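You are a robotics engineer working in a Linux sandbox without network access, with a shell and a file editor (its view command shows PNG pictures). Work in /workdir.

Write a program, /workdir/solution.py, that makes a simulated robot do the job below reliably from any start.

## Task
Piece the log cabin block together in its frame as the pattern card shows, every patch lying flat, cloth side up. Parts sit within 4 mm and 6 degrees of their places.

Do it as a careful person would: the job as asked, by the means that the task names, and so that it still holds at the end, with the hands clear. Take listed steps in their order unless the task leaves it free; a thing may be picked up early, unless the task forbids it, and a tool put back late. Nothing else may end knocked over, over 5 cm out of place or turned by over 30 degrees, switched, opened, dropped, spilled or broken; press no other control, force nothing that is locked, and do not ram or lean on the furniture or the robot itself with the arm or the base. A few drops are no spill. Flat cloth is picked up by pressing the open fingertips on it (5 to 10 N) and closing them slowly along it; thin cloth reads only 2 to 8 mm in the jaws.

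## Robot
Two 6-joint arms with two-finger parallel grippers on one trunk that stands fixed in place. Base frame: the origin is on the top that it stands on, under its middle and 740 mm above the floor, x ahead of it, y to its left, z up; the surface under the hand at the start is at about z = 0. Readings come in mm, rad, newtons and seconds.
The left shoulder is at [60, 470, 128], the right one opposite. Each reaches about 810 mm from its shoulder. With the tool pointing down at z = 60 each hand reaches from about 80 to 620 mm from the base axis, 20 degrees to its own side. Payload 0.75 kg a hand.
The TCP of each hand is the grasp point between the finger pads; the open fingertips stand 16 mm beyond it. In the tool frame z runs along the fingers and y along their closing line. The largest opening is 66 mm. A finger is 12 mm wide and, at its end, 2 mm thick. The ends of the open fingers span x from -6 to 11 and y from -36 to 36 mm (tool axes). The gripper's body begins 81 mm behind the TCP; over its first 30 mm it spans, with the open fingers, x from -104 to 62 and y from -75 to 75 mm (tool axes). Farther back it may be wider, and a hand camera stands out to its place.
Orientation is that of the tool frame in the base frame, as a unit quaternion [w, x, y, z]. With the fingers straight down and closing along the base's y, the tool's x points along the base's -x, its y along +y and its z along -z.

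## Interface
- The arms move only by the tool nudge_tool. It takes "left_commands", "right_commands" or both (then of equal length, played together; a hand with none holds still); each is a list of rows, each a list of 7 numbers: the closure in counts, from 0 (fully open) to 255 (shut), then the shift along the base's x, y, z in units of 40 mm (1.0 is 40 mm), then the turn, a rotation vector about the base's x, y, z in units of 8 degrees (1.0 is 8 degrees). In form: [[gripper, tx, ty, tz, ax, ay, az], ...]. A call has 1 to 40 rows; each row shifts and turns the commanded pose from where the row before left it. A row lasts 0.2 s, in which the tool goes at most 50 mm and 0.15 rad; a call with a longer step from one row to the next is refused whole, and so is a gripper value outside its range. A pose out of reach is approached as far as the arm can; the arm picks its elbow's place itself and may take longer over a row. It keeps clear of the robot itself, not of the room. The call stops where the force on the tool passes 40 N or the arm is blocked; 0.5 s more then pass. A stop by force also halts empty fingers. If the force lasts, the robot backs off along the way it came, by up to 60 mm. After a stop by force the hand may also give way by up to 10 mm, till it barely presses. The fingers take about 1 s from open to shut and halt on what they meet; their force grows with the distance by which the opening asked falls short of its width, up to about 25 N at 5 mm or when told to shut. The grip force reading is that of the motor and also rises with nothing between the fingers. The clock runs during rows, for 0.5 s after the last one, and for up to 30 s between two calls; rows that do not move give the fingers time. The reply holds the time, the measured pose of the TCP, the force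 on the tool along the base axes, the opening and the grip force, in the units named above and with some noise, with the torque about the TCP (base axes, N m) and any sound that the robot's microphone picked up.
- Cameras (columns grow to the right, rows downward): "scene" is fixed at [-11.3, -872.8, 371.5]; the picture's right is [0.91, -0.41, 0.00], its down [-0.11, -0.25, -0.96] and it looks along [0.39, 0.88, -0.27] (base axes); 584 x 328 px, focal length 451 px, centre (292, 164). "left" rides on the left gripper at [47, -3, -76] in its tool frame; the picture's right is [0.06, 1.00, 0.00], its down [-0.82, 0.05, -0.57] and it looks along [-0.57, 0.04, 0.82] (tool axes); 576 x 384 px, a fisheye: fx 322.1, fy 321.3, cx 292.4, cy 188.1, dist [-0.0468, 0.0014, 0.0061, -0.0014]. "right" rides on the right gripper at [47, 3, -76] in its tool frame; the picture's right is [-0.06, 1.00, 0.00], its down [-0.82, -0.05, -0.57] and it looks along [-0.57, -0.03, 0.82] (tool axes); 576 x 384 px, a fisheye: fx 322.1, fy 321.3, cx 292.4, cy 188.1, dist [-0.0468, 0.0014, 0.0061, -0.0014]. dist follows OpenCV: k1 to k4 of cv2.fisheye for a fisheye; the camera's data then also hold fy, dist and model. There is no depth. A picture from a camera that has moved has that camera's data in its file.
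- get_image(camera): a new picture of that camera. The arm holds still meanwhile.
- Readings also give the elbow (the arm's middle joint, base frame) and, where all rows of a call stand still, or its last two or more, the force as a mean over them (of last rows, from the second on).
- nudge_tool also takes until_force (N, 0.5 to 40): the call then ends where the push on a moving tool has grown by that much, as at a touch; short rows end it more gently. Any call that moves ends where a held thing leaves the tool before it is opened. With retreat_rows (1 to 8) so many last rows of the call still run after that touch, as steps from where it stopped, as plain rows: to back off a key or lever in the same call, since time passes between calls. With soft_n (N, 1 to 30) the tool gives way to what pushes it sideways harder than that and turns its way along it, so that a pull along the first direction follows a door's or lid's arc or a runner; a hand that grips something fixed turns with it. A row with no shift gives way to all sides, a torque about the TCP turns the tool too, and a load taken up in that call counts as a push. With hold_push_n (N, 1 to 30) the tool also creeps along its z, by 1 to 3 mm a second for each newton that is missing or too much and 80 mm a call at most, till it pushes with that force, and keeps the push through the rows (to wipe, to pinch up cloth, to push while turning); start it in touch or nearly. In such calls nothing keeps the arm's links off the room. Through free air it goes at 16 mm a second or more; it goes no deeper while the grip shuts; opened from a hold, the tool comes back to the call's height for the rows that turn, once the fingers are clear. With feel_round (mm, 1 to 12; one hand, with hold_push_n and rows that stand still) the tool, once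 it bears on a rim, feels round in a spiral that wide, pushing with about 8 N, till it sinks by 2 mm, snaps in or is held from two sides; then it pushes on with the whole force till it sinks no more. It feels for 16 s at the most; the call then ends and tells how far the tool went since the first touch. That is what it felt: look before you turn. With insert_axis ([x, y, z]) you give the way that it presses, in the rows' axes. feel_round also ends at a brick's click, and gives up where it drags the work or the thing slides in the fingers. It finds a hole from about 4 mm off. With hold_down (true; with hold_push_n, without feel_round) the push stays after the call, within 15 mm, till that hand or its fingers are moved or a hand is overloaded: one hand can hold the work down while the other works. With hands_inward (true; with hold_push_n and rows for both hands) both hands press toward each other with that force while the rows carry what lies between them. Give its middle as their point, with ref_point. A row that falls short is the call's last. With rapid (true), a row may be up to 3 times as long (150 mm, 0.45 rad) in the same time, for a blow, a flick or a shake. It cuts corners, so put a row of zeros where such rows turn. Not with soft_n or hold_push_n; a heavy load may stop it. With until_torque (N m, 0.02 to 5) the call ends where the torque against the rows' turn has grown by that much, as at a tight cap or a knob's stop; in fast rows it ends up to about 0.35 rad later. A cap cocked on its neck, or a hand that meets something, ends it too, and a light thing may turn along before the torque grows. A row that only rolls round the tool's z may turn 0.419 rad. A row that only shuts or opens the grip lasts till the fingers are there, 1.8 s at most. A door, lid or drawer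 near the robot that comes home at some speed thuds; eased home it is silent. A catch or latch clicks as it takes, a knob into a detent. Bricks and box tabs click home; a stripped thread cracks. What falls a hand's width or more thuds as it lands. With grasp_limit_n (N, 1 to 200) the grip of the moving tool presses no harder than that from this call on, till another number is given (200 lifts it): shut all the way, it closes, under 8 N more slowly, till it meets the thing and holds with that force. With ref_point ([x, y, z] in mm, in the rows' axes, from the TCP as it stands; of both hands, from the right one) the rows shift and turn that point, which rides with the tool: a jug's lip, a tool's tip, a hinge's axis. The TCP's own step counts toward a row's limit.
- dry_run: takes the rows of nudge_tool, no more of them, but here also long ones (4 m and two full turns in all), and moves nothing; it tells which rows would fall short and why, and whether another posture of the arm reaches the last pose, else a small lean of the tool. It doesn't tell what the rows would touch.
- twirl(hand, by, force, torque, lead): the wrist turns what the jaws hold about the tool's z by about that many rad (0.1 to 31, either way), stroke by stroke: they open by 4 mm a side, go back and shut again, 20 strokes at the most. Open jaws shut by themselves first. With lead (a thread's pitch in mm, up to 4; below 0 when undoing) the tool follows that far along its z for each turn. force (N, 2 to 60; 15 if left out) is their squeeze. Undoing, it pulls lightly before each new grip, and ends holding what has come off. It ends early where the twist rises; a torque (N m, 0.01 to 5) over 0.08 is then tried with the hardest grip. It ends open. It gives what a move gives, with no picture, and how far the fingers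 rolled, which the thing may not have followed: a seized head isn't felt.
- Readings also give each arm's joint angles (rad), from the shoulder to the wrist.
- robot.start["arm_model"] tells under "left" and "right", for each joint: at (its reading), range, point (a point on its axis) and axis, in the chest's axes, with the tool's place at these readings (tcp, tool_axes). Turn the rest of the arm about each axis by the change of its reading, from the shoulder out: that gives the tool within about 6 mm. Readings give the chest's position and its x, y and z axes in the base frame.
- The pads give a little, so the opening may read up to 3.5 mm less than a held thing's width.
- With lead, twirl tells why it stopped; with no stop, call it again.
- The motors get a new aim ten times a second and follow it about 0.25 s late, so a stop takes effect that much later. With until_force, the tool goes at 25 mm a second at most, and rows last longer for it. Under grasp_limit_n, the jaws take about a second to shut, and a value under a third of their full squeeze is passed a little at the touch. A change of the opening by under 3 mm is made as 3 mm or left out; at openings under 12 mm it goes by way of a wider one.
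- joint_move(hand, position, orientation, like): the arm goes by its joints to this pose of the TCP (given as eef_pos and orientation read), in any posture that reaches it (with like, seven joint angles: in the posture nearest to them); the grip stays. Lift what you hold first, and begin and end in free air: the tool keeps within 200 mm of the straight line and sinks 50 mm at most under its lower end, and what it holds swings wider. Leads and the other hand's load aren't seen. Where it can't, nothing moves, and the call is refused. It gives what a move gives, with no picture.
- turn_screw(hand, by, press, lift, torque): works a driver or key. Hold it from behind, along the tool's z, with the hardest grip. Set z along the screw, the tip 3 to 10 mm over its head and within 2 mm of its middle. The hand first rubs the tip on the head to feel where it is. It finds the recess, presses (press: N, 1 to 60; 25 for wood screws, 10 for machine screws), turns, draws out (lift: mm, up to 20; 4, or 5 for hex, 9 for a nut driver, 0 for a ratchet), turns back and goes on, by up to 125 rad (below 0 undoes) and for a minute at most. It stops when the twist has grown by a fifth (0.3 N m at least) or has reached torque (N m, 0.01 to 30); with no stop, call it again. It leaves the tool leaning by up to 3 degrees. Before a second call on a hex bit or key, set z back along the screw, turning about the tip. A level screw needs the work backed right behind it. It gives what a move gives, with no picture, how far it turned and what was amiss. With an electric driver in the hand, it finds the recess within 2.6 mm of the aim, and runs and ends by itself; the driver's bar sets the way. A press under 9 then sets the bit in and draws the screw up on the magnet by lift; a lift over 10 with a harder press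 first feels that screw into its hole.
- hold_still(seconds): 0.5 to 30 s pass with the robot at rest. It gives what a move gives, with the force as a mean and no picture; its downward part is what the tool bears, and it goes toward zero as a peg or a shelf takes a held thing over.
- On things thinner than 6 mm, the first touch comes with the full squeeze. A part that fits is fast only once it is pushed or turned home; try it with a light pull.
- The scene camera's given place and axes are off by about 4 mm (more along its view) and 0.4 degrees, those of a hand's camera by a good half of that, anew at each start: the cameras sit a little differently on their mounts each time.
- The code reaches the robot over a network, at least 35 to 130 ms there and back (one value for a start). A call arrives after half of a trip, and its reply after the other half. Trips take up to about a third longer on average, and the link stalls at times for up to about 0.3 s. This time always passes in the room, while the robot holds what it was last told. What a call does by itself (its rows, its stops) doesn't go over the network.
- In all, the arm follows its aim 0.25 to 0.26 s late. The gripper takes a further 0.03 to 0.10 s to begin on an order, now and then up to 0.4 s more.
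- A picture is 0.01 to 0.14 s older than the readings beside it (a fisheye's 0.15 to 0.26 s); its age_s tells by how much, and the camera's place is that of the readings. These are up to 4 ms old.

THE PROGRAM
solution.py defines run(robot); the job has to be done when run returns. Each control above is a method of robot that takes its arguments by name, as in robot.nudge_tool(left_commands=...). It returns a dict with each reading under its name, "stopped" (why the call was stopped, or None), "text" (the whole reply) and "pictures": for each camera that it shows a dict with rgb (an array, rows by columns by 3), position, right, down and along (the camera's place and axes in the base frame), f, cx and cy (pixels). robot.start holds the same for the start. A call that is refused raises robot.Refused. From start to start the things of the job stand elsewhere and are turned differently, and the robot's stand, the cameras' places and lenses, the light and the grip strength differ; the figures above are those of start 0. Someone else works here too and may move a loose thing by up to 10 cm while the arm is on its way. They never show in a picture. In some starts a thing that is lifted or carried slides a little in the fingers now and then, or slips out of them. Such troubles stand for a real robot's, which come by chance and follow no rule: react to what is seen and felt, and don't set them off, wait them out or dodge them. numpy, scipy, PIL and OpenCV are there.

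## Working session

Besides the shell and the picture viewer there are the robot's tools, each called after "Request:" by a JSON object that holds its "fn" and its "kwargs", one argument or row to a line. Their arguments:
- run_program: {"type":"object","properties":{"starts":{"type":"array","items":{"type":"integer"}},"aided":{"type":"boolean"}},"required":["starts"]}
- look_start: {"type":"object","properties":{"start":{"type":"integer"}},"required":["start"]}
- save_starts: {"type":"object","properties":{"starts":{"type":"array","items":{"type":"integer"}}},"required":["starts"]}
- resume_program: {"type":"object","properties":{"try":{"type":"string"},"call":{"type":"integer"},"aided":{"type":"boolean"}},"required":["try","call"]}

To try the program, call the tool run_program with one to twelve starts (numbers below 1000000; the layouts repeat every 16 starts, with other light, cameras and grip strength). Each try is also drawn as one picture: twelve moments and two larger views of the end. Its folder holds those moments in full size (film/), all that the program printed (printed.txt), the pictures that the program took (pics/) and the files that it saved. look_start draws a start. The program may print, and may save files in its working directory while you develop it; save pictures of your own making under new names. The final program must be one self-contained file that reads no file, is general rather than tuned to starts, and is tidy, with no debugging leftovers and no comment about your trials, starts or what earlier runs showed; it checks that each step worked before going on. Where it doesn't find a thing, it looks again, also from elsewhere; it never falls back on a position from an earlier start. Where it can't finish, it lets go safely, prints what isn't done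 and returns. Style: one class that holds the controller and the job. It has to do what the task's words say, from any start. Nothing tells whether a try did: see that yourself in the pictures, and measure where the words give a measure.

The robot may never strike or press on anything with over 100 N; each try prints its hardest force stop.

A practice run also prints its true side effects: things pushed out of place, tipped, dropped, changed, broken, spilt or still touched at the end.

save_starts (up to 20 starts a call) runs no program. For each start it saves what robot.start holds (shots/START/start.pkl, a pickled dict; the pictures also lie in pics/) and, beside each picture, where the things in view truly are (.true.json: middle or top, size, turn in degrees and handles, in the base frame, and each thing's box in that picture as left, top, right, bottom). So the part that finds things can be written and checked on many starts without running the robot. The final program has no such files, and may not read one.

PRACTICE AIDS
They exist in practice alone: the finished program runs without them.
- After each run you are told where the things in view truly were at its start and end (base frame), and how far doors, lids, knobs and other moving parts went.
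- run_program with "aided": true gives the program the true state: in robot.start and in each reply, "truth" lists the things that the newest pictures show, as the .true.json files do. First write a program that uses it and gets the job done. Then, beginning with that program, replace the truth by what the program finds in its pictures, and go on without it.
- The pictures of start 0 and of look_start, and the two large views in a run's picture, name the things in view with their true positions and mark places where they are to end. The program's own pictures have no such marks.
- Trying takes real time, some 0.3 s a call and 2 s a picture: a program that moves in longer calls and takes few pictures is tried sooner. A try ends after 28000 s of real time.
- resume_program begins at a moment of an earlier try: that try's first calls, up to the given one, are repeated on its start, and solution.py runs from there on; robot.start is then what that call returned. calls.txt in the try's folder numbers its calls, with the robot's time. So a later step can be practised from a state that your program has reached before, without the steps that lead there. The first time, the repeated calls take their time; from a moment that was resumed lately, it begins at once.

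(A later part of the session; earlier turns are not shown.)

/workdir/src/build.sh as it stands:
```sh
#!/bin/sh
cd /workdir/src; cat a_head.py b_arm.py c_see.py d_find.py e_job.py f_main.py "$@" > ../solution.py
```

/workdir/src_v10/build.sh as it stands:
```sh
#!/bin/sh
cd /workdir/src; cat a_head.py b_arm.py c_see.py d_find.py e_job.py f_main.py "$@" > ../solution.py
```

```bash
cd /workdir; ls; wc -l src/*; cat build.sh; cat src/a_head.py
```

```text
dev
pics
runs
shots
solution.py
src
src_v10
start0
tab.py
  374 src/a_head.py
  217 src/b_arm.py
    2 src/build.sh
  250 src/c_see.py
  222 src/d_find.py
  332 src/e_job.py
   72 src/f_main.py
  148 src/x_dev1.py
   59 src/x_run1.py
   10 src/x_run2.py
   40 src/x_run3.py
 1726 total
"""Piece a log cabin block together in its frame, as the pattern card shows.

Every picture of a hand camera is matched against a box model of the frame and
the patches. One Kalman filter learns from it where these lie and how each arm's
readings are off. The patches are laid from the outer round inward, each
measured in the hand, let into its slot and checked there.
Lengths are in mm, angles in rad, and a pose is a pair (position, axes).
"""
import itertools
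import time
from contextlib import contextmanager
from functools import lru_cache
from types import SimpleNamespace

import cv2
import numpy as np
from scipy.ndimage import gaussian_filter1d
from scipy.spatial.transform import Rotation

# The block: each patch's length in cells and its colour relative to the table's.
PITCH, WIDTH, THICK = 28.0, 27.0, 18.0
CLOTHS = {
    "red": (1, (0.97, 0.36, 0.42)), "cream": (1, (1.27, 1.33, 1.36)),
    "yellow": (2, (1.20, 1.11, 0.48)), "green": (2, (0.46, 0.82, 0.60)),
    "teal": (3, (0.31, 0.78, 0.95)), "pink": (3, (1.23, 0.93, 1.22)),
    "white": (4, (1.31, 1.45, 1.72)), "blue": (4, (0.33, 0.52, 1.06)),
    "purple": (5, (0.56, 0.41, 0.98)), "orange": (5, (1.30, 0.95, 0.57)),
    "beige": (6, (1.07, 1.01, 0.92)), "brown": (6, (0.60, 0.46, 0.43)),
    "black": (7, (0.33, 0.35, 0.43)),
}
TABLE_COLOUR, PAPER_COLOUR = (1.0, 1.0, 1.0), (1.15, 1.2, 1.35)
RIM_COLOUR, FLOOR_COLOUR, WOOD_COLOUR = (0.56, 0.46, 0.42), (0.96, 0.91, 0.80), (1.05, 0.98, 0.85)
SIDE_SHADE = 0.5
BEVEL = np.array([0.2, 0.15, 1.3])      # by this much a box looks smaller than it is
INNER, OUTER, FLOOR = 99.0, 117.0, 8.0  # the frame's half widths and its floor's height
BRACKET = (55.0, 140.0)                 # its corner brackets lie between these half widths
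FOOT, TABLE_REACH = 110.0, 680.0        # the radius of an arm's foot; how far aside patches are sought

# The card: half its size, its slope, and the middle and cell size of its drawing.
CARD_HALF, CARD_SLOPE = np.array([151.0, 210.0, 1.0]), np.radians(62)
DRAWING_AT, DRAWING_CELL = np.array([4.0, -72.0]), 34.4

# The hand, in tool axes. Finger outlines are given from the pad's face outward.
FULL_OPENING = 65.9
TIP = np.array([4.0, 0.0, 15.7])
TIP_EDGES = np.array([[(12.8, 7.1, -1.4), (9.0, 0.85, 15.65)], [(9.0, 0, 15.65), (-1.1, 0, 15.65)],
                      [(-1.1, 0, 15.65), (-4.5, 0, -4.35)]])
FINGER = np.array([(9, 0, 16), (22, 25, -35), (29, 21, -48), (28, 27, -52), (20, 32, -56),
                   (0, 70, -60), (-40, 70, -70), (-40, 0, -70), (-14, 0, -50), (-1.1, 0, 16)])
HAND_HULL = np.array([*itertools.product(np.linspace(-104, 62, 5), np.linspace(-80, 80, 5), (-81, -160)),
                      *itertools.product((-6, 11), (-36, 36), (16,)),
                      *itertools.product((70,), (-25, 25), (-60,))], float)
DOWN = np.diag([-1.0, 1.0, -1.0])
GAZES = np.array([(-0.47, 0, 0.883), (-0.26, 0, 0.966)])  # lines of sight between and before the fingertips

# An arm: its joints among the readings, their give (rad per N m) and their friction (rad).
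JOINTS = [0, 1, 3, 4, 5, 6]
GIVE = np.array([0, 2.2, 3.3, 20, 20, 0]) * 1e-3
FRICTION = np.array([2.8, 0.5, 0.5, 2.2, 3.5, 2.4]) * 1e-3
FRICTION_PER_LOAD = np.array([0, 1.8, 1.8, 0, 0, 0]) * 1e-3
STOP_SCATTER = np.array([1.5, 2.5, 4, 2.5, 4, 3]) * 1e-3

# What the filter learns about an arm, and how far each figure may be off at first.
OFFSETS, MOUNT, BASE, LINKS, LOCAL = (slice(0, 6), slice(6, 12), slice(12, 18), slice(18, 20),
                                      slice(20, 26))
ARM_DOUBT = np.array([0.02, 0.02, 0.02, 0.04, 0.04, 0.05, 2, 2, 2.5, 0.005, 0.005, 0.005,
                      5, 4, 2, 0.007, 0.007, 0.002, 2, 2, 0.6, 0.6, 0.5, 0.002, 0.002, 0.002])
AS_READ = np.zeros(len(ARM_DOUBT))

GRAIN, SPAN = PITCH / 10, 320           # a picture laid out on a plane: pixel size and side
GRIP_DEPTH = 8.0                        # how far the fingertips reach down a patch's sides
ROLL = np.radians(50)                   # how far the hand tilts a patch to roll it over
CARRY_HEIGHT = 55.0                     # nothing travels lower than this
OUTWARD = (0.0, 1.8, 2.0, 1.3)          # each round lies this far out, to leave room in the middle
STATIONS = [(x, side * y) for side in (-1, 1)
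            for x, y in ((480, 150), (500, 400), (320, 290), (220, 420), (170, 150))]

# How a patch may shift and turn, in its own axes and per mm of doubt: lying flat, and held.
RESTING = np.array([1, 1, 0.1, 0.002, 0.002, 0.03])
HELD = np.array([1, 0.2, 0.5, 0.005, 0.015, 0.005])


class Trouble(Exception):
    """A step did not work; the job may still go on in another way."""


@contextmanager
def reported():
    """Print a Trouble and go on."""
    try:
        yield
    except Trouble as trouble:
        print(trouble)


def turn(vector):
    return cv2.Rodrigues(np.asarray(vector, float))[0]


def turn_of(axes):
    return Rotation.from_matrix(axes).as_rotvec()


def about_y(angle):
    c, s = np.cos(angle), np.sin(angle)
    return np.array([[c, 0, s], [0, 1, 0], [-s, 0, c]])


def about_z(angle):
    c, s = np.cos(angle), np.sin(angle)
    return np.array([[c, -s, 0], [s, c, 0], [0, 0, 1]])


def yaw_of(axes):
    return np.arctan2(axes[1, 0], axes[0, 0])


def wrap(angle, period):
    return (angle + period / 2) % period - period / 2


def compose(a, b):
    return a[0] + a[1] @ b[0], a[1] @ b[1]


def invert(pose):
    return -pose[1].T @ pose[0], pose[1].T


def carry(pose, points):
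    return pose[0] + points @ pose[1].T


def shifted(pose, twist):
    return pose[0] + twist[:3], turn(twist[3:]) @ pose[1]


def raised(pose, height):
    return pose[0] + [0, 0, height], pose[1]


def spun(pose, angle):
    return pose[0], pose[1] @ about_z(angle)


def lying(patch, x, y, yaw, base=0.0):
    """The pose of a patch that lies flat at this height."""
    return np.array([x, y, base + patch.half[2]]), about_z(yaw)


def shape(patch, up):
    """The box that a patch is with its "cloth", a "side" or its "wood" backing up."""
    section = (THICK, WIDTH) if up == "side" else (WIDTH, THICK)
    return dict(up=up, half=np.array([patch.cells * PITCH - 1, *section]) / 2,
                colour=np.array(WOOD_COLOUR) if up == "wood" else patch.cloth)


def twist_to(a, b):
    return np.r_[b[0] - a[0], turn_of(b[1] @ a[1].T)]


def twists(pose_of, values):
    """How a pose shifts and turns with each of the values it depends on."""
    base = pose_of(values)
    return np.array([twist_to(base, pose_of(values + 1e-5 * e)) for e in np.eye(len(values))]).T * 1e5


def corners(half):
    return np.array(list(itertools.product((-1, 1), repeat=3))) * half


def tool_axes(yaw, lean):
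    """Fingers down and closing across the yaw; a positive lean points them along it."""
    return about_z(yaw) @ about_y(-lean) @ DOWN


def heading_of(tool):
    return yaw_of(-tool[1])


def camera_of(picture):
    u, _, v = np.linalg.svd(np.array([picture["right"], picture["down"], picture["along"]]).T)
    return np.array(picture["position"], float), u @ v


def lens_stretch(lens, angle):
    return 1 + sum(k * angle ** (2 * i + 2) for i, k in enumerate(lens["dist"]))


def project(lens, camera, points):
    """The pixels at which a fisheye camera sees the points."""
    seen = (points - camera[0]) @ camera[1]
    radius = np.hypot(seen[..., 0], seen[..., 1]) + 1e-9
    angle = np.minimum(np.arctan2(radius, seen[..., 2]), 1.4)
    scale = angle * lens_stretch(lens, angle) / radius
    return seen[..., :2] * scale[..., None] * [lens["f"], lens["fy"]] + [lens["cx"], lens["cy"]]


def rays(lens, camera, pixels):
    flat = (pixels - [lens["cx"], lens["cy"]]) / [lens["f"], lens["fy"]]
    radius = angle = np.linalg.norm(flat, axis=-1, keepdims=True) + 1e-9
    for _ in range(5):
        angle = radius / lens_stretch(lens, angle)
    return np.concatenate([flat / radius * np.sin(angle), np.cos(angle)], -1) @ camera[1].T


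def cast(origin, directions, boxes):
    """For each ray the first box that it meets, whether on its top, and how far off."""
    axes, halves = np.array([b.pose[1] for b in boxes]), np.array([b.half for b in boxes])
    start = np.array([(origin - b.pose[0]) @ b.pose[1] for b in boxes])
    step = np.einsum("mji,nj->nmi", axes, directions) + 1e-12
    a, b = (-halves - start) / step, (halves - start) / step
    entries = np.minimum(a, b)
    entry = entries.max(-1)
    entry = np.where((entry > 0) & (entry < np.maximum(a, b).min(-1)), entry, 1e6)
    each, first = np.arange(len(directions)), entry.argmin(1)
    return first, entries[each, first].argmax(-1) == 2, entry[each, first]


def sample(image, pixels, **options):
    """The image's values at pixels given in an array of any shape."""
    at = pixels.reshape(len(pixels), -1, 2).astype(np.float32)
    values = cv2.remap(image, at[..., 0], at[..., 1], cv2.INTER_LINEAR, **options)
    return values.reshape(pixels.shape[:-1] + image.shape[2:])


def log_colour(colour):
    return np.log(colour + 10.0)


def colour_error(seen, due):
    """How two colours differ: in brightness, and (squared) in hue."""
    error = log_colour(seen) - log_colour(due)
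    brightness = error.mean(-1)
    return brightness, ((error - brightness[..., None]) ** 2).sum(-1)


def unlikeness(seen, colour):
    """From 0 to 1: how little what is seen is like a colour, in dimmer or brighter light."""
    misfits = []
    for light in (0.6, 0.8, 1.0, 1.25):
        brightness, hue = colour_error(seen, np.minimum(light * colour, 255).astype(np.float32))
        misfits.append(hue / 0.07 ** 2 + (brightness / 0.15) ** 2 + (np.log(light) / 0.4) ** 2)
    return 1 - 1 / (1 + np.min(misfits, axis=0) / 4)


def moved_by(image, columns, rows=0):
    """The image with each pixel taken from so many columns and rows farther on."""
    return np.roll(image, (-rows, -columns), (0, 1))


def turned(image, yaw):
    """A laid-out picture in axes turned by this yaw."""
    matrix = cv2.getRotationMatrix2D(((SPAN - 1) / 2,) * 2, float(np.degrees(yaw)), 1)
    return cv2.warpAffine(image.astype(np.float32), matrix, (SPAN, SPAN))


@lru_cache(None)
def edge_stretches(half):
    """A box's eight level edges in stretches of five points, clockwise, and the edge of each."""
    stretches, edges = [], []
    for edge, (axis, side, level) in enumerate(itertools.product((0, 1), (-1, 1), (-1, 1))):
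        count, end = round(half[axis] / 4.5), side * (1 - 2 * axis) * (half[axis] - 1.5)
        points = np.zeros((count, 5, 3))
        points[..., axis] = np.linspace(-end, end, count * 5).reshape(-1, 5)
        points[..., 1 - axis], points[..., 2] = side * half[1 - axis], level * half[2]
        stretches.append(points)
        edges += [edge] * count
    return np.concatenate(stretches), np.array(edges)


def normals_of(pixels):
    along = pixels[:, -1] - pixels[:, 0]
    return along[:, ::-1] * [1, -1] / (np.linalg.norm(along, axis=1, keepdims=True) + 1e-9)


def colour_steps(image, hidden, pixels, due, shaded, reach):
    """Across each stretch: the offsets of colour steps, and how likely the inner colour ends there."""
    offsets = np.arange(-reach - 3.0, reach + 4)
    points = np.concatenate([pixels, (pixels[:, 1:] + pixels[:, :-1]) / 2], 1)
    grid = points[:, :, None] + normals_of(pixels)[:, None, None] * offsets[:, None]
    covered = sample(hidden, grid[:, :5:2], borderValue=1).any(1)
    # Dark cloth has a pale print and pale cloth a dark one; these ranks leave the print out.
    ranked = np.sort(sample(image, grid, borderMode=cv2.BORDER_REPLICATE), 1)
    profile = np.where(due[0].min(1)[:, None, None] > 100, ranked[:, 4:7].mean(1), ranked[:, :3].mean(1))
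    slope = np.linalg.norm(gaussian_filter1d(profile, 0.6, 1, order=1), axis=-1)
    before, here, after = slope[:, 2:-4], slope[:, 3:-3], slope[:, 4:-2]
    peak = (here > before) & (here >= after) & (here > 1.5) & ~covered[:, 1:-5] & ~covered[:, 5:-1]
    fraction = 0.5 * (before - after) / np.minimum(before + after - 2 * here, -1e-6)

    def strength(share, colours):
        return here ** 2 / (here ** 2 + (2 + share * np.linalg.norm(colours, axis=1, keepdims=True)) ** 2)

    inner, outer, slack = profile[:, 1:-5], profile[:, 5:-1], np.where(shaded, 1.6, 1)[..., None]
    light0, hue0 = colour_error(inner, due[0][:, None])
    light1, hue1 = colour_error(outer, due[1][:, None])
    inside = (1 + (hue0 / 0.24 ** 2 + light0 ** 2) / slack[0] ** 2) ** -2
    outside = (1 + (hue1 / 0.4 ** 2 + ((light1 - light0) / 0.8) ** 2) / slack[1] ** 2) ** -2
    seam = np.clip(colour_error(inner, outer)[0] / 0.9, 0, 1) * ~shaded[0, :, None]
    likeness = peak * inside * np.maximum(strength(0.06, due[1] - due[0]) * np.maximum(outside, 0.15),
                                          strength(0.02, due[0]) * seam)
    return offsets[3:-3] + peak * fraction, likeness, ~covered[:, reach + 1:reach + 6].any(1)


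def nearest_steps(offsets, likeness, spread):
    """The offset of the likely step near each stretch, and the trust in it."""
    weights = likeness * np.exp(-0.5 * (offsets / spread[:, None]) ** 2)
    total = weights.sum(1)
    return (weights * offsets).sum(1) / (total + 1e-12), total / (total + 0.08)


def log_cabin(quarter, sense):
    """The slots (x, y, yaw) of a log cabin block, from its middle round and round outward."""
    low, high, slots = np.zeros(2), np.zeros(2), [(0.0, 0.0, 0.0)]
    for strip in range(len(CLOTHS) - 1):
        side = (quarter + sense * strip) % 4
        axis, edge = side % 2, high if side < 2 else low
        edge[axis] += 1 if side < 2 else -1
        middle = (low + high) / 2
        middle[axis] = edge[axis]
        slots.append((*(middle * PITCH), np.pi / 2 * (1 - axis)))
    return slots


def limb_points(arm, joints, errors):
    """The elbow, the wrist and the tool's pose at these joint readings."""
    q = (joints + errors[OFFSETS]) * arm.signs
    shoulder, base = shifted((arm.shoulder, np.eye(3)), errors[BASE])
    upper, fore = arm.links + errors[LINKS]
    waist = base @ about_z(q[0])
    forearm = waist @ about_y(q[1] + q[2])
    elbow = shoulder + upper * waist @ about_y(q[1] + arm.crook)[:, 2]
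    wrist = elbow + fore * forearm[:, 2]
    axes = forearm @ about_z(q[3]) @ about_y(q[4]) @ about_z(q[5])
    return elbow, wrist, shifted((wrist + arm.hand * axes[:, 2], axes), errors[LOCAL])


def tool_pose(arm, joints, errors):
    return limb_points(arm, joints, errors)[2]


def camera_pose(arm, joints, errors):
    return compose(tool_pose(arm, joints, errors), shifted(arm.mount, errors[MOUNT]))


def joints_for(arm, pose):
    """The joint readings at which the tool truly has this pose; None if out of reach."""
    base = shifted((arm.shoulder, np.eye(3)), arm.errors[BASE])
    position, axes = compose(invert(base), shifted(pose, -arm.errors[LOCAL]))
    upper, fore = arm.links + arm.errors[LINKS]
    wrist = position - arm.hand * axes[:, 2]
    span = np.linalg.norm(wrist)
    if not 130 < span < upper + fore - 8:
        return None
    waist = np.arctan2(wrist[1], wrist[0])
    lift = np.arccos(wrist[2] / span) - np.arccos((upper ** 2 + span ** 2 - fore ** 2) / (2 * upper * span))
    bend = np.arccos((span ** 2 - upper ** 2 - fore ** 2) / (2 * upper * fore))
    hand = (about_z(waist) @ about_y(lift + bend)).T @ axes
    joints = np.array([waist, lift - arm.crook, bend + arm.crook, np.arctan2(hand[1, 2], hand[0, 2]),
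                       np.arccos(hand[2, 2]), np.arctan2(hand[2, 1], -hand[2, 0])])
    joints = joints * arm.signs - arm.errors[OFFSETS]
    inside = (joints > arm.limits[:, 0] + 0.07) & (joints < arm.limits[:, 1] - 0.07)
    return joints if inside.all() and joints[4] > 0.3 else None


def gravity_load(arm, joints):
    """The torque of the arm's own weight on each joint, in N m."""
    def energy(q):
        elbow, wrist, tool = limb_points(arm, q, AS_READ)
        return 9.81e-3 * (1.05 * elbow[2] + 0.85 * wrist[2] + 0.45 * tool[0][2])
    level = energy(joints)
    return np.array([level - energy(joints + 1e-4 * e) for e in np.eye(6)]) * 1e4

cat: build.sh: No such file or directory
```

```bash
cd /workdir; cat src/b_arm.py
```

```text
class Quilter:
    """The controller and the job."""

    def __init__(self, robot):
        self.robot = robot
        self.arms = [self.new_arm(name, i) for i, name in enumerate(("left", "right"))]
        slots = (slice(i, i + 6) for i in itertools.count(2 * len(ARM_DOUBT), 6))
        self.frame = SimpleNamespace(name="frame", pose=None, holder=None, index=next(slots))
        self.patches = [
            SimpleNamespace(name=name, cells=cells, cloth=np.array(colour), pose=None, holder=None,
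                            index=next(slots), slot=None, hints=[], last=None, unsure=False, tries=0)
            for name, (cells, colour) in CLOTHS.items()]
        for patch in self.patches:
            vars(patch).update(shape(patch, "cloth"))
        self.doubt = np.diag(np.r_[ARM_DOUBT, ARM_DOUBT, np.ones(6 + 6 * len(self.patches))] ** 2)
        self.card = self.active = None
        self.read(robot.start)
        for arm in self.arms:
            sagged = arm.joints - GIVE * gravity_load(arm, arm.joints)
            arm.aim, arm.last_look = tool_pose(arm, sagged, AS_READ), arm.joints
            arm.blind = self.finger_mask(arm, FULL_OPENING)

    def new_arm(self, name, number):
        start = self.robot.start
        model = {key: np.array(value, float) for key, value in start["arm_model"][name].items()}
        shoulder, elbow, wrist = model["point"][[1, 3, 5]]
        upper, side = elbow - shoulder, np.sign(model["axis"][0, 2])
        ahead = np.cross(model["axis"][1], [0, 0, 1])
        return SimpleNamespace(
            name=name, signs=np.array([side, 1, 1, side, 1, side]), limits=model["range"][JOINTS],
            shoulder=shoulder + start["chest position"], hand=np.linalg.norm(model["tcp"] - wrist),
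            links=np.linalg.norm([upper, wrist - elbow], axis=1),
            crook=np.arctan2(upper @ ahead, upper[2]) - model["at"][1],
            mount=compose(invert(self.read_pose(start, name)), camera_of(start["pictures"][name])),
            index=slice(number * len(ARM_DOUBT), (number + 1) * len(ARM_DOUBT)), errors=AS_READ.copy(),
            friction=np.ones(6), lag_doubt=np.diag([3, 3, 6, 0.01, 0.01, 0.01] + [0.25] * 6) ** 2,
            lens=start["pictures"][name], grip=0, load=None)

    # ------------------------------------------------------------------ moving

    @staticmethod
    def read_pose(reply, name):
        axes = Rotation.from_quat(np.roll(reply[name + "_orientation"], -1)).as_matrix()
        return np.array(reply[name + "_eef_pos"], float), axes

    @staticmethod
    def refine_joints(arm, pose):
        """Sharpen the coarse joint readings with the tool's pose as it is read."""
        weights = np.array([10, 10, 10, 1200, 1200, 1200.0])
        slopes = twists(lambda q: tool_pose(arm, q, AS_READ), arm.joints) * weights[:, None]
        miss = twist_to(tool_pose(arm, arm.joints, AS_READ), pose) * weights
        arm.joints = arm.joints + np.linalg.solve(slopes.T @ slopes + 2000 ** 2 * np.eye(6), slopes.T @ miss)

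    def read(self, reply):
        for arm in self.arms:
            arm.joints = np.array(reply[arm.name + "_joint angles"])[JOINTS]
            arm.opening = reply[arm.name + "_width"]
            self.refine_joints(arm, self.read_pose(reply, arm.name))

    def tool(self, arm):
        return tool_pose(arm, arm.joints, arm.errors)

    def play(self, arm, rows):
        """Run rows of nudge_tool; a stop or a patch that leaves the fingers is raised as Trouble."""
        for first in range(0, len(rows), 40):
            reply = self.robot.nudge_tool(**{arm.name + "_commands": rows[first:first + 40]})
            self.read(reply)
            if reply["stopped"]:
                arm.aim = self.read_pose(reply, arm.name)
                arm.lag_doubt[:6, :6] += np.diag([3, 3, 4, 0.01, 0.01, 0.01]) ** 2
            if arm.load and arm.opening < THICK - 5:
                self.lose(arm.load, "slipped out of the fingers")
            if reply["stopped"]:
                raise Trouble(f"the {arm.name} arm {reply['stopped']}")

    @staticmethod
    def closure(opening):
        return round(255 * (1 - opening / FULL_OPENING))

    def set_opening(self, arm, opening):
        arm.grip = self.closure(opening)
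        self.play(arm, [[arm.grip, 0, 0, 0, 0, 0, 0]])

    def follow(self, arm, path, learn=True):
        """Go through joint positions, aiming past each by the joints' sag and friction."""
        rows, start, last, push = [], arm.joints, arm.joints, np.zeros(6)
        for joints in path:
            load = gravity_load(arm, joints)
            push = np.clip(push + (joints - last) / 0.0007, -1, 1)
            drag = push * (FRICTION + FRICTION_PER_LOAD * np.abs(load))
            order = joints - GIVE * load + drag * arm.friction
            aim = tool_pose(arm, order, AS_READ)
            step = twist_to(arm.aim, aim)
            count = 1 + int(max(np.linalg.norm(step[:3]) / 48, np.linalg.norm(step[3:]) / 0.145))
            rows += [[arm.grip, *(step / count / np.repeat([40, np.radians(8)], 3)).tolist()]] * count
            arm.aim, last = aim, joints
        self.play(arm, rows)
        if learn:
            stuck = (np.abs(push) == 1) & (np.abs(arm.joints - start) < 0.0004)
            self.learn_lag(arm, order, drag, arm.joints - last - 0.002 * push * stuck,
                           min(1.0, np.abs(last - start).max() / 0.5))

    @staticmethod
    def learn_lag(arm, order, drag, miss, far):
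        """From where the joints came to rest, correct the commanded pose and their friction."""
        doubt = arm.lag_doubt
        doubt[:6, :6] += np.diag(np.repeat([0.4 + 1.5 * far, 0.001 + 0.003 * far], 3) ** 2)
        slopes = np.c_[np.linalg.inv(twists(lambda q: tool_pose(arm, q, AS_READ), order)), -np.diag(drag)]
        scatter = np.diag((STOP_SCATTER * (1 + far)) ** 2)
        sureness = np.linalg.inv(slopes @ doubt @ slopes.T + scatter)
        gain = doubt @ slopes.T @ sureness
        change = gain @ miss / max(1, np.sqrt(miss @ sureness @ miss) / 4)
        arm.aim = shifted(arm.aim, change[:6])
        arm.friction = np.clip(arm.friction + change[6:], 0.4, 2.0)
        arm.lag_doubt = doubt - gain @ slopes @ doubt

    def hull(self, arm):
        """Points round the hand and what it holds, in tool axes."""
        if arm.load is None:
            return HAND_HULL
        return np.vstack([HAND_HULL, carry(arm.load.pose, corners(arm.load.half))])

    def room(self, arm, pose):
        """How far the hand at this pose keeps from the card, the trunk and the arms' feet."""
        points = carry(pose, self.hull(arm))
        if self.card is None:
            to_card = 470 + 0.5 * points[:, 2] - points[:, 0]
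        else:
            x, y, z = carry(invert(self.card), points).T
            to_card = np.max([np.abs(y) - CARD_HALF[1] - 15, x - CARD_HALF[0] - 15, z], axis=0)
        posts = np.array([(0, 0)] + [other.shoulder[:2] for other in self.arms])
        to_posts = np.linalg.norm(points[:, None, :2] - posts, axis=-1) - 55
        return min(to_card.min(), to_posts.min())

    def strain(self, arm, pose, room):
        """How awkward a pose is for the arm, if it can be had with this much room at all."""
        joints = joints_for(arm, raised(pose, 15))
        free = -np.inf if joints is None else self.room(arm, pose)
        if free < room:
            return np.inf
        excess = [(0.75 + arm.crook - joints[2]) / 0.3, (abs(joints[3]) - 1.0) / 0.5, (0.8 - joints[4]) / 0.3,
                  (abs(joints[5]) - 2.5) / 0.4, (30 - free) / 15]
        return np.square(np.maximum(excess, 0)).sum() + 0.02 * abs(joints[5])

    def within_reach(self, arm, pose):
        """Joints for this pose, or for the nearest one toward the arm's easy reach."""
        outward = np.r_[pose[0][:2] - arm.shoulder[:2], 0]
        outward *= np.sign(np.linalg.norm(outward) - 350) / np.linalg.norm(outward)
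        for pull in range(0, 150, 4):
            joints = joints_for(arm, (pose[0] - pull * outward, pose[1]))
            if joints is not None:
                return joints
        raise Trouble(f"the {arm.name} arm cannot reach {pose[0].round()}")

    def glide(self, arm, pose, learn=True):
        """A short, nearly straight move."""
        goal = self.within_reach(arm, pose)
        count = 2 + int(np.linalg.norm(pose[0] - self.tool(arm)[0]) / 12)
        count = max(count, int(np.abs(goal - arm.joints).max() / 0.08))
        self.follow(arm, np.linspace(arm.joints, goal, count + 1)[1:], learn)

    def settle(self, arm, pose, level=0.6, height=1.2, tries=6, learn=True):
        """Glide till the fingertips and what they hold are within these margins of the pose."""
        points = carry(arm.load.pose, corners(arm.load.half)) if arm.load else TIP[None]
        for attempt in range(tries + 1):
            miss = carry(pose, points) - carry(self.tool(arm), points)
            if np.abs(miss[:, :2]).max() < level and abs(miss[:, 2].mean()) < height:
                return True
            if attempt < tries:
                self.glide(arm, pose, learn)
        return False

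    def rise(self, arm):
        tool = self.tool(arm)
        low = carry(tool, self.hull(arm))[:, 2].min()
        if low < CARRY_HEIGHT - 10:
            self.glide(arm, raised(tool, CARRY_HEIGHT - low))

    def travel(self, arm, goal):
        """Swing to the goal's joints, high over the patches and clear of the card."""
        self.rise(arm)
        hull, ends = self.hull(arm), [self.tool(arm), tool_pose(arm, goal, arm.errors)]
        lows = [carry(end, hull)[:, 2].min() for end in ends]
        distance, angle = np.linalg.norm(twist_to(*ends).reshape(2, 3), axis=1)
        angle = max(angle, np.abs(goal - arm.joints).max())
        needed = min(15, *(self.room(arm, end) - 2 for end in ends))
        for detour, bearing in [(0, 0), *itertools.product(range(30, 300, 30), np.radians((180, 90, -90, 0)))]:
            count = 3 + int(max((distance + 2 * detour) / (22 if arm.load else 30), angle / 0.1))
            speeds = np.minimum(np.minimum(np.arange(1, count + 1), np.arange(count, 0, -1)), 3)
            path = []
            for t in np.cumsum(speeds)[:-1] / speeds.sum():
                position, axes = tool_pose(arm, arm.joints + t * (goal - arm.joints), arm.errors)
                low = carry((position, axes), hull)[:, 2].min()
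                position[2] += max(0, np.interp(t, (0, 1), lows) - low)
                aside = about_z(bearing + np.arctan2(*(position - arm.shoulder)[1::-1]))[:, 0]
                path.append(self.within_reach(arm, (position + detour * np.sin(np.pi * t) * aside, axes)))
            if all(self.room(arm, tool_pose(arm, joints, arm.errors)) > needed for joints in path):
                break
        else:
            raise Trouble(f"the {arm.name} arm finds no free way")
        self.follow(arm, path + [goal])
        if np.linalg.norm(self.tool(arm)[0] - ends[1][0]) > 20:
            arm.lag_doubt[:6, :6] += np.diag([20, 20, 20, 0.1, 0.1, 0.1]) ** 2
            raise Trouble(f"the {arm.name} arm fell short of {ends[1][0].round()}")

    def park(self, arm):
        """Fold the arm back on its own side, high over the table."""
        position = arm.shoulder + [240, 0, 130]
        if np.linalg.norm(self.tool(arm)[0] - position) > 40:
            self.travel(arm, self.within_reach(arm, (position, tool_axes(0, 0))))

    def take_turn(self, arm):
        for other in self.arms:
            if other is not arm:
                self.park(other)
        self.active = arm
```

```bash
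cd /workdir; cat src/c_see.py
```

```text
    # ------------------------------------------------------------------ seeing

    def boxes(self, change=None):
        """The scene as coloured boxes, under a trial change of the filter's state."""
        def box(pose, half, colour, body=None, origin=None):
            return SimpleNamespace(pose=pose, half=np.array(half), colour=colour, body=body, origin=origin,
                                   side=SIDE_SHADE * np.array(getattr(body, "cloth", colour)))

        if change is None:
            change = np.zeros(len(self.doubt))
        scene = [box((np.array([0, 0, -5.0]), np.eye(3)), (3000, 3000, 5), TABLE_COLOUR)]
        if self.card is not None:
            scene.append(box(self.card, CARD_HALF, PAPER_COLOUR))
        if self.frame.pose is not None:
            frame = shifted(self.frame.pose, change[self.frame.index])
            for quarter in range(4):
                axes = about_z(quarter * np.pi / 2)
                rim = compose(frame, (axes @ [(INNER + OUTER) / 2, 0, THICK / 2], axes))
                half = np.array([(OUTER - INNER) / 2, OUTER, THICK / 2]) - BEVEL
                scene.append(box(rim, half, RIM_COLOUR, self.frame, frame[0]))
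            scene.append(box(frame, (INNER + 0.3, INNER + 0.3, FLOOR), FLOOR_COLOUR, self.frame, frame[0]))
        for patch in self.patches:
            if patch.pose is not None:
                pose, arm = shifted(patch.pose, change[patch.index]), patch.holder
                if arm:
                    pose = compose(tool_pose(arm, arm.joints, arm.errors + change[arm.index]), pose)
                scene.append(box(pose, patch.half - BEVEL, patch.colour, patch, pose[0]))
        return scene

    def put(self, body, pose, doubt):
        """Give a body a fresh pose, with the spread of each of its six figures."""
        body.pose = pose
        self.doubt[body.index] = self.doubt[:, body.index] = 0
        self.loosen(body, doubt)

    def loosen(self, body, doubt):
        """Let a body shift and turn by this much more, along and about its own axes."""
        spread = np.kron(np.eye(2), body.pose[1]) * doubt
        self.doubt[body.index, body.index] += spread @ spread.T

    def pose_of(self, patch):
        return compose(self.tool(patch.holder), patch.pose) if patch.holder else patch.pose

    def lose(self, patch, why):
        """Forget where a patch is, but for its last place, and raise that as Trouble."""
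        patch.last, patch.pose = self.pose_of(patch)[0], None
        if patch.holder:
            patch.holder.load = patch.holder = None
        raise Trouble(f"the {patch.name} patch {why}")

    def snap(self, arm):
        """A new picture from the arm's camera, with the fingers masked and the exposure."""
        time.sleep(0.2)
        picture = self.robot.get_image(camera=arm.name)["pictures"][arm.name]
        self.refine_joints(arm, compose(camera_of(picture), invert(arm.mount)))
        kept = np.exp(-np.abs(arm.joints - arm.last_look).sum() / 0.8 - 0.02)
        local = slice(arm.index.start + LOCAL.start, arm.index.stop)
        arm.errors[LOCAL] *= kept
        self.doubt[local] *= kept
        self.doubt[:, local] *= kept
        self.doubt[local, local] += np.diag(ARM_DOUBT[LOCAL] ** 2 * (1 - kept ** 2))
        arm.last_look = arm.joints
        view = SimpleNamespace(arm=arm, lens=picture, joints=arm.joints, hidden=self.finger_mask(arm, arm.opening),
                               image=cv2.GaussianBlur(picture["rgb"].astype(np.float32), (0, 0), 0.6))
        boxes, pixels, first, on_top = self.faces(view)
        level = on_top & np.array([abs(box.pose[1][2, 2]) > 0.8 for box in boxes])[first]
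        ratios = sample(view.image, pixels) / np.array([box.colour for box in boxes])[first]
        view.table = np.median(ratios[level] if level.any() else ratios, axis=0)
        return view

    @staticmethod
    def finger_mask(arm, opening):
        lens = arm.lens
        rows, columns = np.indices(lens["rgb"].shape[:2])
        mask = (np.hypot(columns - lens["cx"], rows - lens["cy"]) > 335).astype(np.uint8)
        outline = np.linspace(FINGER, np.roll(FINGER, -1, 0), 8, axis=1).reshape(-1, 3)
        for side in (-1, 1):
            points = (outline + [0, opening / 2, 0]) * [1, side, 1]
            pixels = project(lens, shifted(arm.mount, arm.errors[MOUNT]), points)
            cv2.fillPoly(mask, [pixels.round().astype(np.int32)], 1)
        return cv2.dilate(mask, np.ones((11, 11), np.uint8))

    @staticmethod
    def camera(view):
        return camera_pose(view.arm, view.joints, view.arm.errors)

    def faces(self, view):
        """For a grid of free pixels, the box that each should show and whether its top."""
        pixels = np.argwhere(view.hidden[::6, ::6] == 0)[:, ::-1] * 6.0
        boxes, camera = self.boxes(), self.camera(view)
        first, on_top, distance = cast(camera[0], rays(view.lens, camera, pixels), boxes)
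        near = distance < 1.8 * np.quantile(distance, 0.3)
        return boxes, pixels[near], first[near], on_top[near]

    def find_fingertips(self, view):
        """Learn from the open fingertips' outline how the camera sits on the hand."""
        arm, spans = view.arm, np.linspace(0.15, 0.85, 20)
        edges = TIP_EDGES[:, :1] + spans[:, None] * (TIP_EDGES[:, 1:] - TIP_EDGES[:, :1])
        edges = edges.reshape(-1, 5, 3) + [0, arm.opening / 2, 0]
        points = np.concatenate([edges[:, ::-1], edges * [1, -1, 1]])
        due = np.array([np.tile(share * view.table, (len(points), 1)) for share in (0.2, 1)])
        mount, prior = np.zeros(6), np.diag(ARM_DOUBT[MOUNT] ** -2.0)
        for spread in (8, 5, 3, 2, 1.5, 1):
            camera = shifted(arm.mount, mount)
            pixels = project(view.lens, camera, points)
            offsets, likeness, _ = colour_steps(view.image, 0 * view.hidden, pixels, due,
                                                np.ones(due.shape[:2], bool), 20)
            miss, trust = nearest_steps(offsets, likeness, np.full(len(points), spread))
            slopes = -self.edge_slopes(view, camera, points[:, 2], normals_of(pixels), camera[0])
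            weighted = slopes.T * trust / spread ** 2
            sureness = weighted @ slopes + prior
            mount += np.linalg.solve(sureness, weighted @ miss - prior @ mount)
        if trust.mean() < 0.6:
            return False
        index = slice(arm.index.start + MOUNT.start, arm.index.start + MOUNT.stop)
        arm.errors[MOUNT], self.doubt[index, index] = mount, np.linalg.inv(sureness)
        return True

    @staticmethod
    def edge_slopes(view, camera, points, normals, origins):
        """How edge points move across their edges in the picture as their body shifts and turns."""
        steps = (project(view.lens, camera, points[:, None] + 0.01 * np.eye(3))
                 - project(view.lens, camera, points)[:, None])
        slopes = np.einsum("nic,nc->ni", steps, normals) / 0.01
        return np.c_[slopes, np.cross(points - origins, slopes)]

    def outline(self, view, camera, boxes):
        """The edge stretches in plain sight, with the colours due on their two sides."""
        drawn = [(i, *edge_stretches(tuple(box.half))) for i, box in enumerate(boxes) if box.body]
        owner = np.concatenate([np.full(len(edges), i) for i, _, edges in drawn])
        edge = np.concatenate([edges for _, _, edges in drawn])
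        local = np.concatenate([stretches[:, 2] for _, stretches, _ in drawn])
        points = np.concatenate([carry(boxes[i].pose, stretches) for i, stretches, _ in drawn])
        pixels = project(view.lens, camera, points)
        distance = np.linalg.norm(points[:, 2] - camera[0], axis=1)
        clear = cast(camera[0], (points[:, 2] - camera[0]) / distance[:, None], boxes)[2] > distance - 0.5
        colours, due, shaded = np.array([(box.side, box.colour) for box in boxes]) * view.table, [], []
        for side in (-1.5, 1.5):
            beside = rays(view.lens, camera, pixels[:, 2] + side * normals_of(pixels))
            first, on_top, _ = cast(camera[0], beside, boxes)
            due.append(np.minimum(colours[first, on_top.astype(int)], 255))
            shaded.append(~on_top)
        contrast = np.linalg.norm(due[1] - due[0], axis=1)
        inside = ((pixels[:, 2] > 3) & (pixels[:, 2] < np.subtract(view.hidden.shape[::-1], 4))).all(1)
        keep = clear & inside & (contrast > 8) & (np.linalg.norm(pixels[:, 4] - pixels[:, 0], axis=1) > 3)
        return SimpleNamespace(owner=owner[keep], edge=edge[keep], local=local[keep], pixels=pixels[keep],
                               due=np.array(due)[:, keep], shaded=np.array(shaded)[:, keep],
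                               contrast=contrast[keep], normals=normals_of(pixels[keep]))

    def predict(self, view, outline, change, arm_twists):
        """How far the stretches have moved under a change of state, and their slopes to it."""
        arm, boxes = view.arm, self.boxes(change)
        camera = camera_pose(arm, view.joints, arm.errors + change[arm.index])
        owners = [boxes[i] for i in outline.owner]
        points = np.array([carry(box.pose, local) for box, local in zip(owners, outline.local)])
        moved = ((project(view.lens, camera, points) - outline.pixels[:, 2]) * outline.normals).sum(1)
        own = self.edge_slopes(view, camera, points, outline.normals, np.array([box.origin for box in owners]))
        slopes = np.zeros((len(points), len(change)))
        slopes[:, arm.index] = -np.c_[own[:, :3], np.cross(points - camera[0], own[:, :3])] @ arm_twists
        for i in np.unique(outline.owner):
            body, rows = boxes[i].body, outline.owner == i
            if body.holder:
                slopes[rows, arm.index] = 0
                own[rows] = own[rows] @ np.kron(np.eye(2), self.tool(body.holder)[1])
            slopes[rows, body.index] = own[rows]
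        return moved, slopes, np.linalg.norm(own[:, :3], axis=1)

    def match(self, view, frame_seen=None):
        """Fit the scene's edges to a picture, from coarse to fine; nothing is kept yet."""
        arm, change, unit = view.arm, np.zeros(len(self.doubt)), np.eye(len(self.doubt))
        if frame_seen is not None:
            change[self.frame.index] = twist_to(self.frame.pose, frame_seen)
        arm_twists = twists(lambda errors: camera_pose(arm, view.joints, errors), arm.errors)
        for stage in itertools.count():
            boxes, camera = self.boxes(change), camera_pose(arm, view.joints, arm.errors + change[arm.index])
            outline = self.outline(view, camera, boxes)
            if len(outline.owner) < 3:
                return SimpleNamespace(change=0 * change, doubt=self.doubt, support={})
            _, slopes, scale = self.predict(view, outline, change, arm_twists)
            unsure = np.minimum(np.sqrt(((slopes @ self.doubt) * slopes).sum(1)), 24) * 0.55 ** stage
            offsets, likeness, seen = colour_steps(view.image, view.hidden, outline.pixels, outline.due,
                                                   outline.shaded, int(2.5 * unsure.max()) + 5)
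            bias = 0.25 ** 2 + (scale * np.where(outline.edge % 2, 0.25, 0.7)) ** 2
            edge = 8 * outline.owner + outline.edge
            for share in (1, 0.8, 0.65):
                moved, slopes, _ = self.predict(view, outline, change, arm_twists)
                spread = np.sqrt(0.8 + 2 * bias + (share * unsure) ** 2)
                miss, trust = nearest_steps(offsets - moved[:, None], likeness, spread)
                fellows = np.bincount(edge, trust)[edge]
                weighted = slopes.T * trust / (0.15 + bias * fellows / 2 + (share * unsure) ** 2)
                doubt = np.linalg.solve(unit + self.doubt @ weighted @ slopes, self.doubt)
                change = doubt @ (weighted @ (miss + slopes @ change))
            if stage and unsure.max() < 0.8:
                return SimpleNamespace(change=change, doubt=(doubt + doubt.T) / 2, outline=outline, trust=trust,
                                       seen=seen, miss=miss, moved=moved,
                                       support=self.support(boxes, outline, trust, seen))

    @staticmethod
    def support(boxes, outline, trust, seen):
        """For each body in sight, the share that was found of each long side and each end."""
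        names = np.array([boxes[i].body.name for i in outline.owner])
        weights = seen * np.minimum(outline.contrast / 50, 1)
        support = {}
        for name in set(names[seen]):
            sides = [weights * (names == name) * (outline.edge // 2 == side) for side in range(4)]
            support[name] = [side @ trust / side.sum() if side.sum() > 0.9 else None for side in sides]
        return support

    @staticmethod
    def confirms(fit, body):
        """Whether a body's long sides and ends, so far as they are in sight, were found."""
        sides = fit.support.get(body.name, [])
        pairs = [[share for share in pair if share is not None] for pair in (sides[:2], sides[2:])]
        return any(pairs) and all(max(pair) > 0.5 for pair in pairs if pair)

    def keep(self, fit):
        """Take a fit over as the filter's new state."""
        for arm in self.arms:
            arm.errors = arm.errors + fit.change[arm.index]
        for body in [self.frame, *self.patches]:
            if body.pose is not None:
                body.pose = shifted(body.pose, fit.change[body.index])
        self.doubt = fit.doubt
        return fit

    def look(self, arm):
        return self.keep(self.match(self.snap(arm)))

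    def face(self, arms, points, distance, heading=None, slant=0.2):
        """Turn one arm's camera on some points, as near as may be at this heading and slant from plumb."""
        points, choices = np.atleast_2d(points), []
        for arm, yaw, lean, share, gaze in itertools.product(
                arms, np.radians(range(0, 360, 15)), np.radians(range(-30, 50, 10)), (1, 0.8), GAZES[:len(points)]):
            axes = tool_axes(yaw, lean)
            pose = (points.mean(0) - axes @ (share * distance * gaze + arm.mount[0]), axes)
            joints = joints_for(arm, pose)
            if joints is not None and carry(pose, HAND_HULL)[:, 2].min() > CARRY_HEIGHT:
                pixels = project(arm.lens, compose(pose, arm.mount), points)
                cost = (3 * abs(np.arccos(-(axes @ gaze)[2]) - slant) + 2 * (1 - share)
                        + 0.5 * self.strain(arm, pose, 30) + 0.2 * np.abs(joints - arm.joints).max()
                        + (0 if heading is None else abs(wrap(yaw - heading, 2 * np.pi)))
                        + 1.5 * (arm is not self.active) + 5 * sample(arm.blind, pixels, borderValue=1).mean())
                choices.append((cost, arm, joints))
        cost, arm, joints = min(choices, key=lambda choice: choice[0], default=(np.inf, None, None))
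        if cost == np.inf:
            raise Trouble(f"no camera can face {points.mean(0).round()}")
        self.take_turn(arm)
        arm.grip = 0
        self.travel(arm, joints)
        return arm
```

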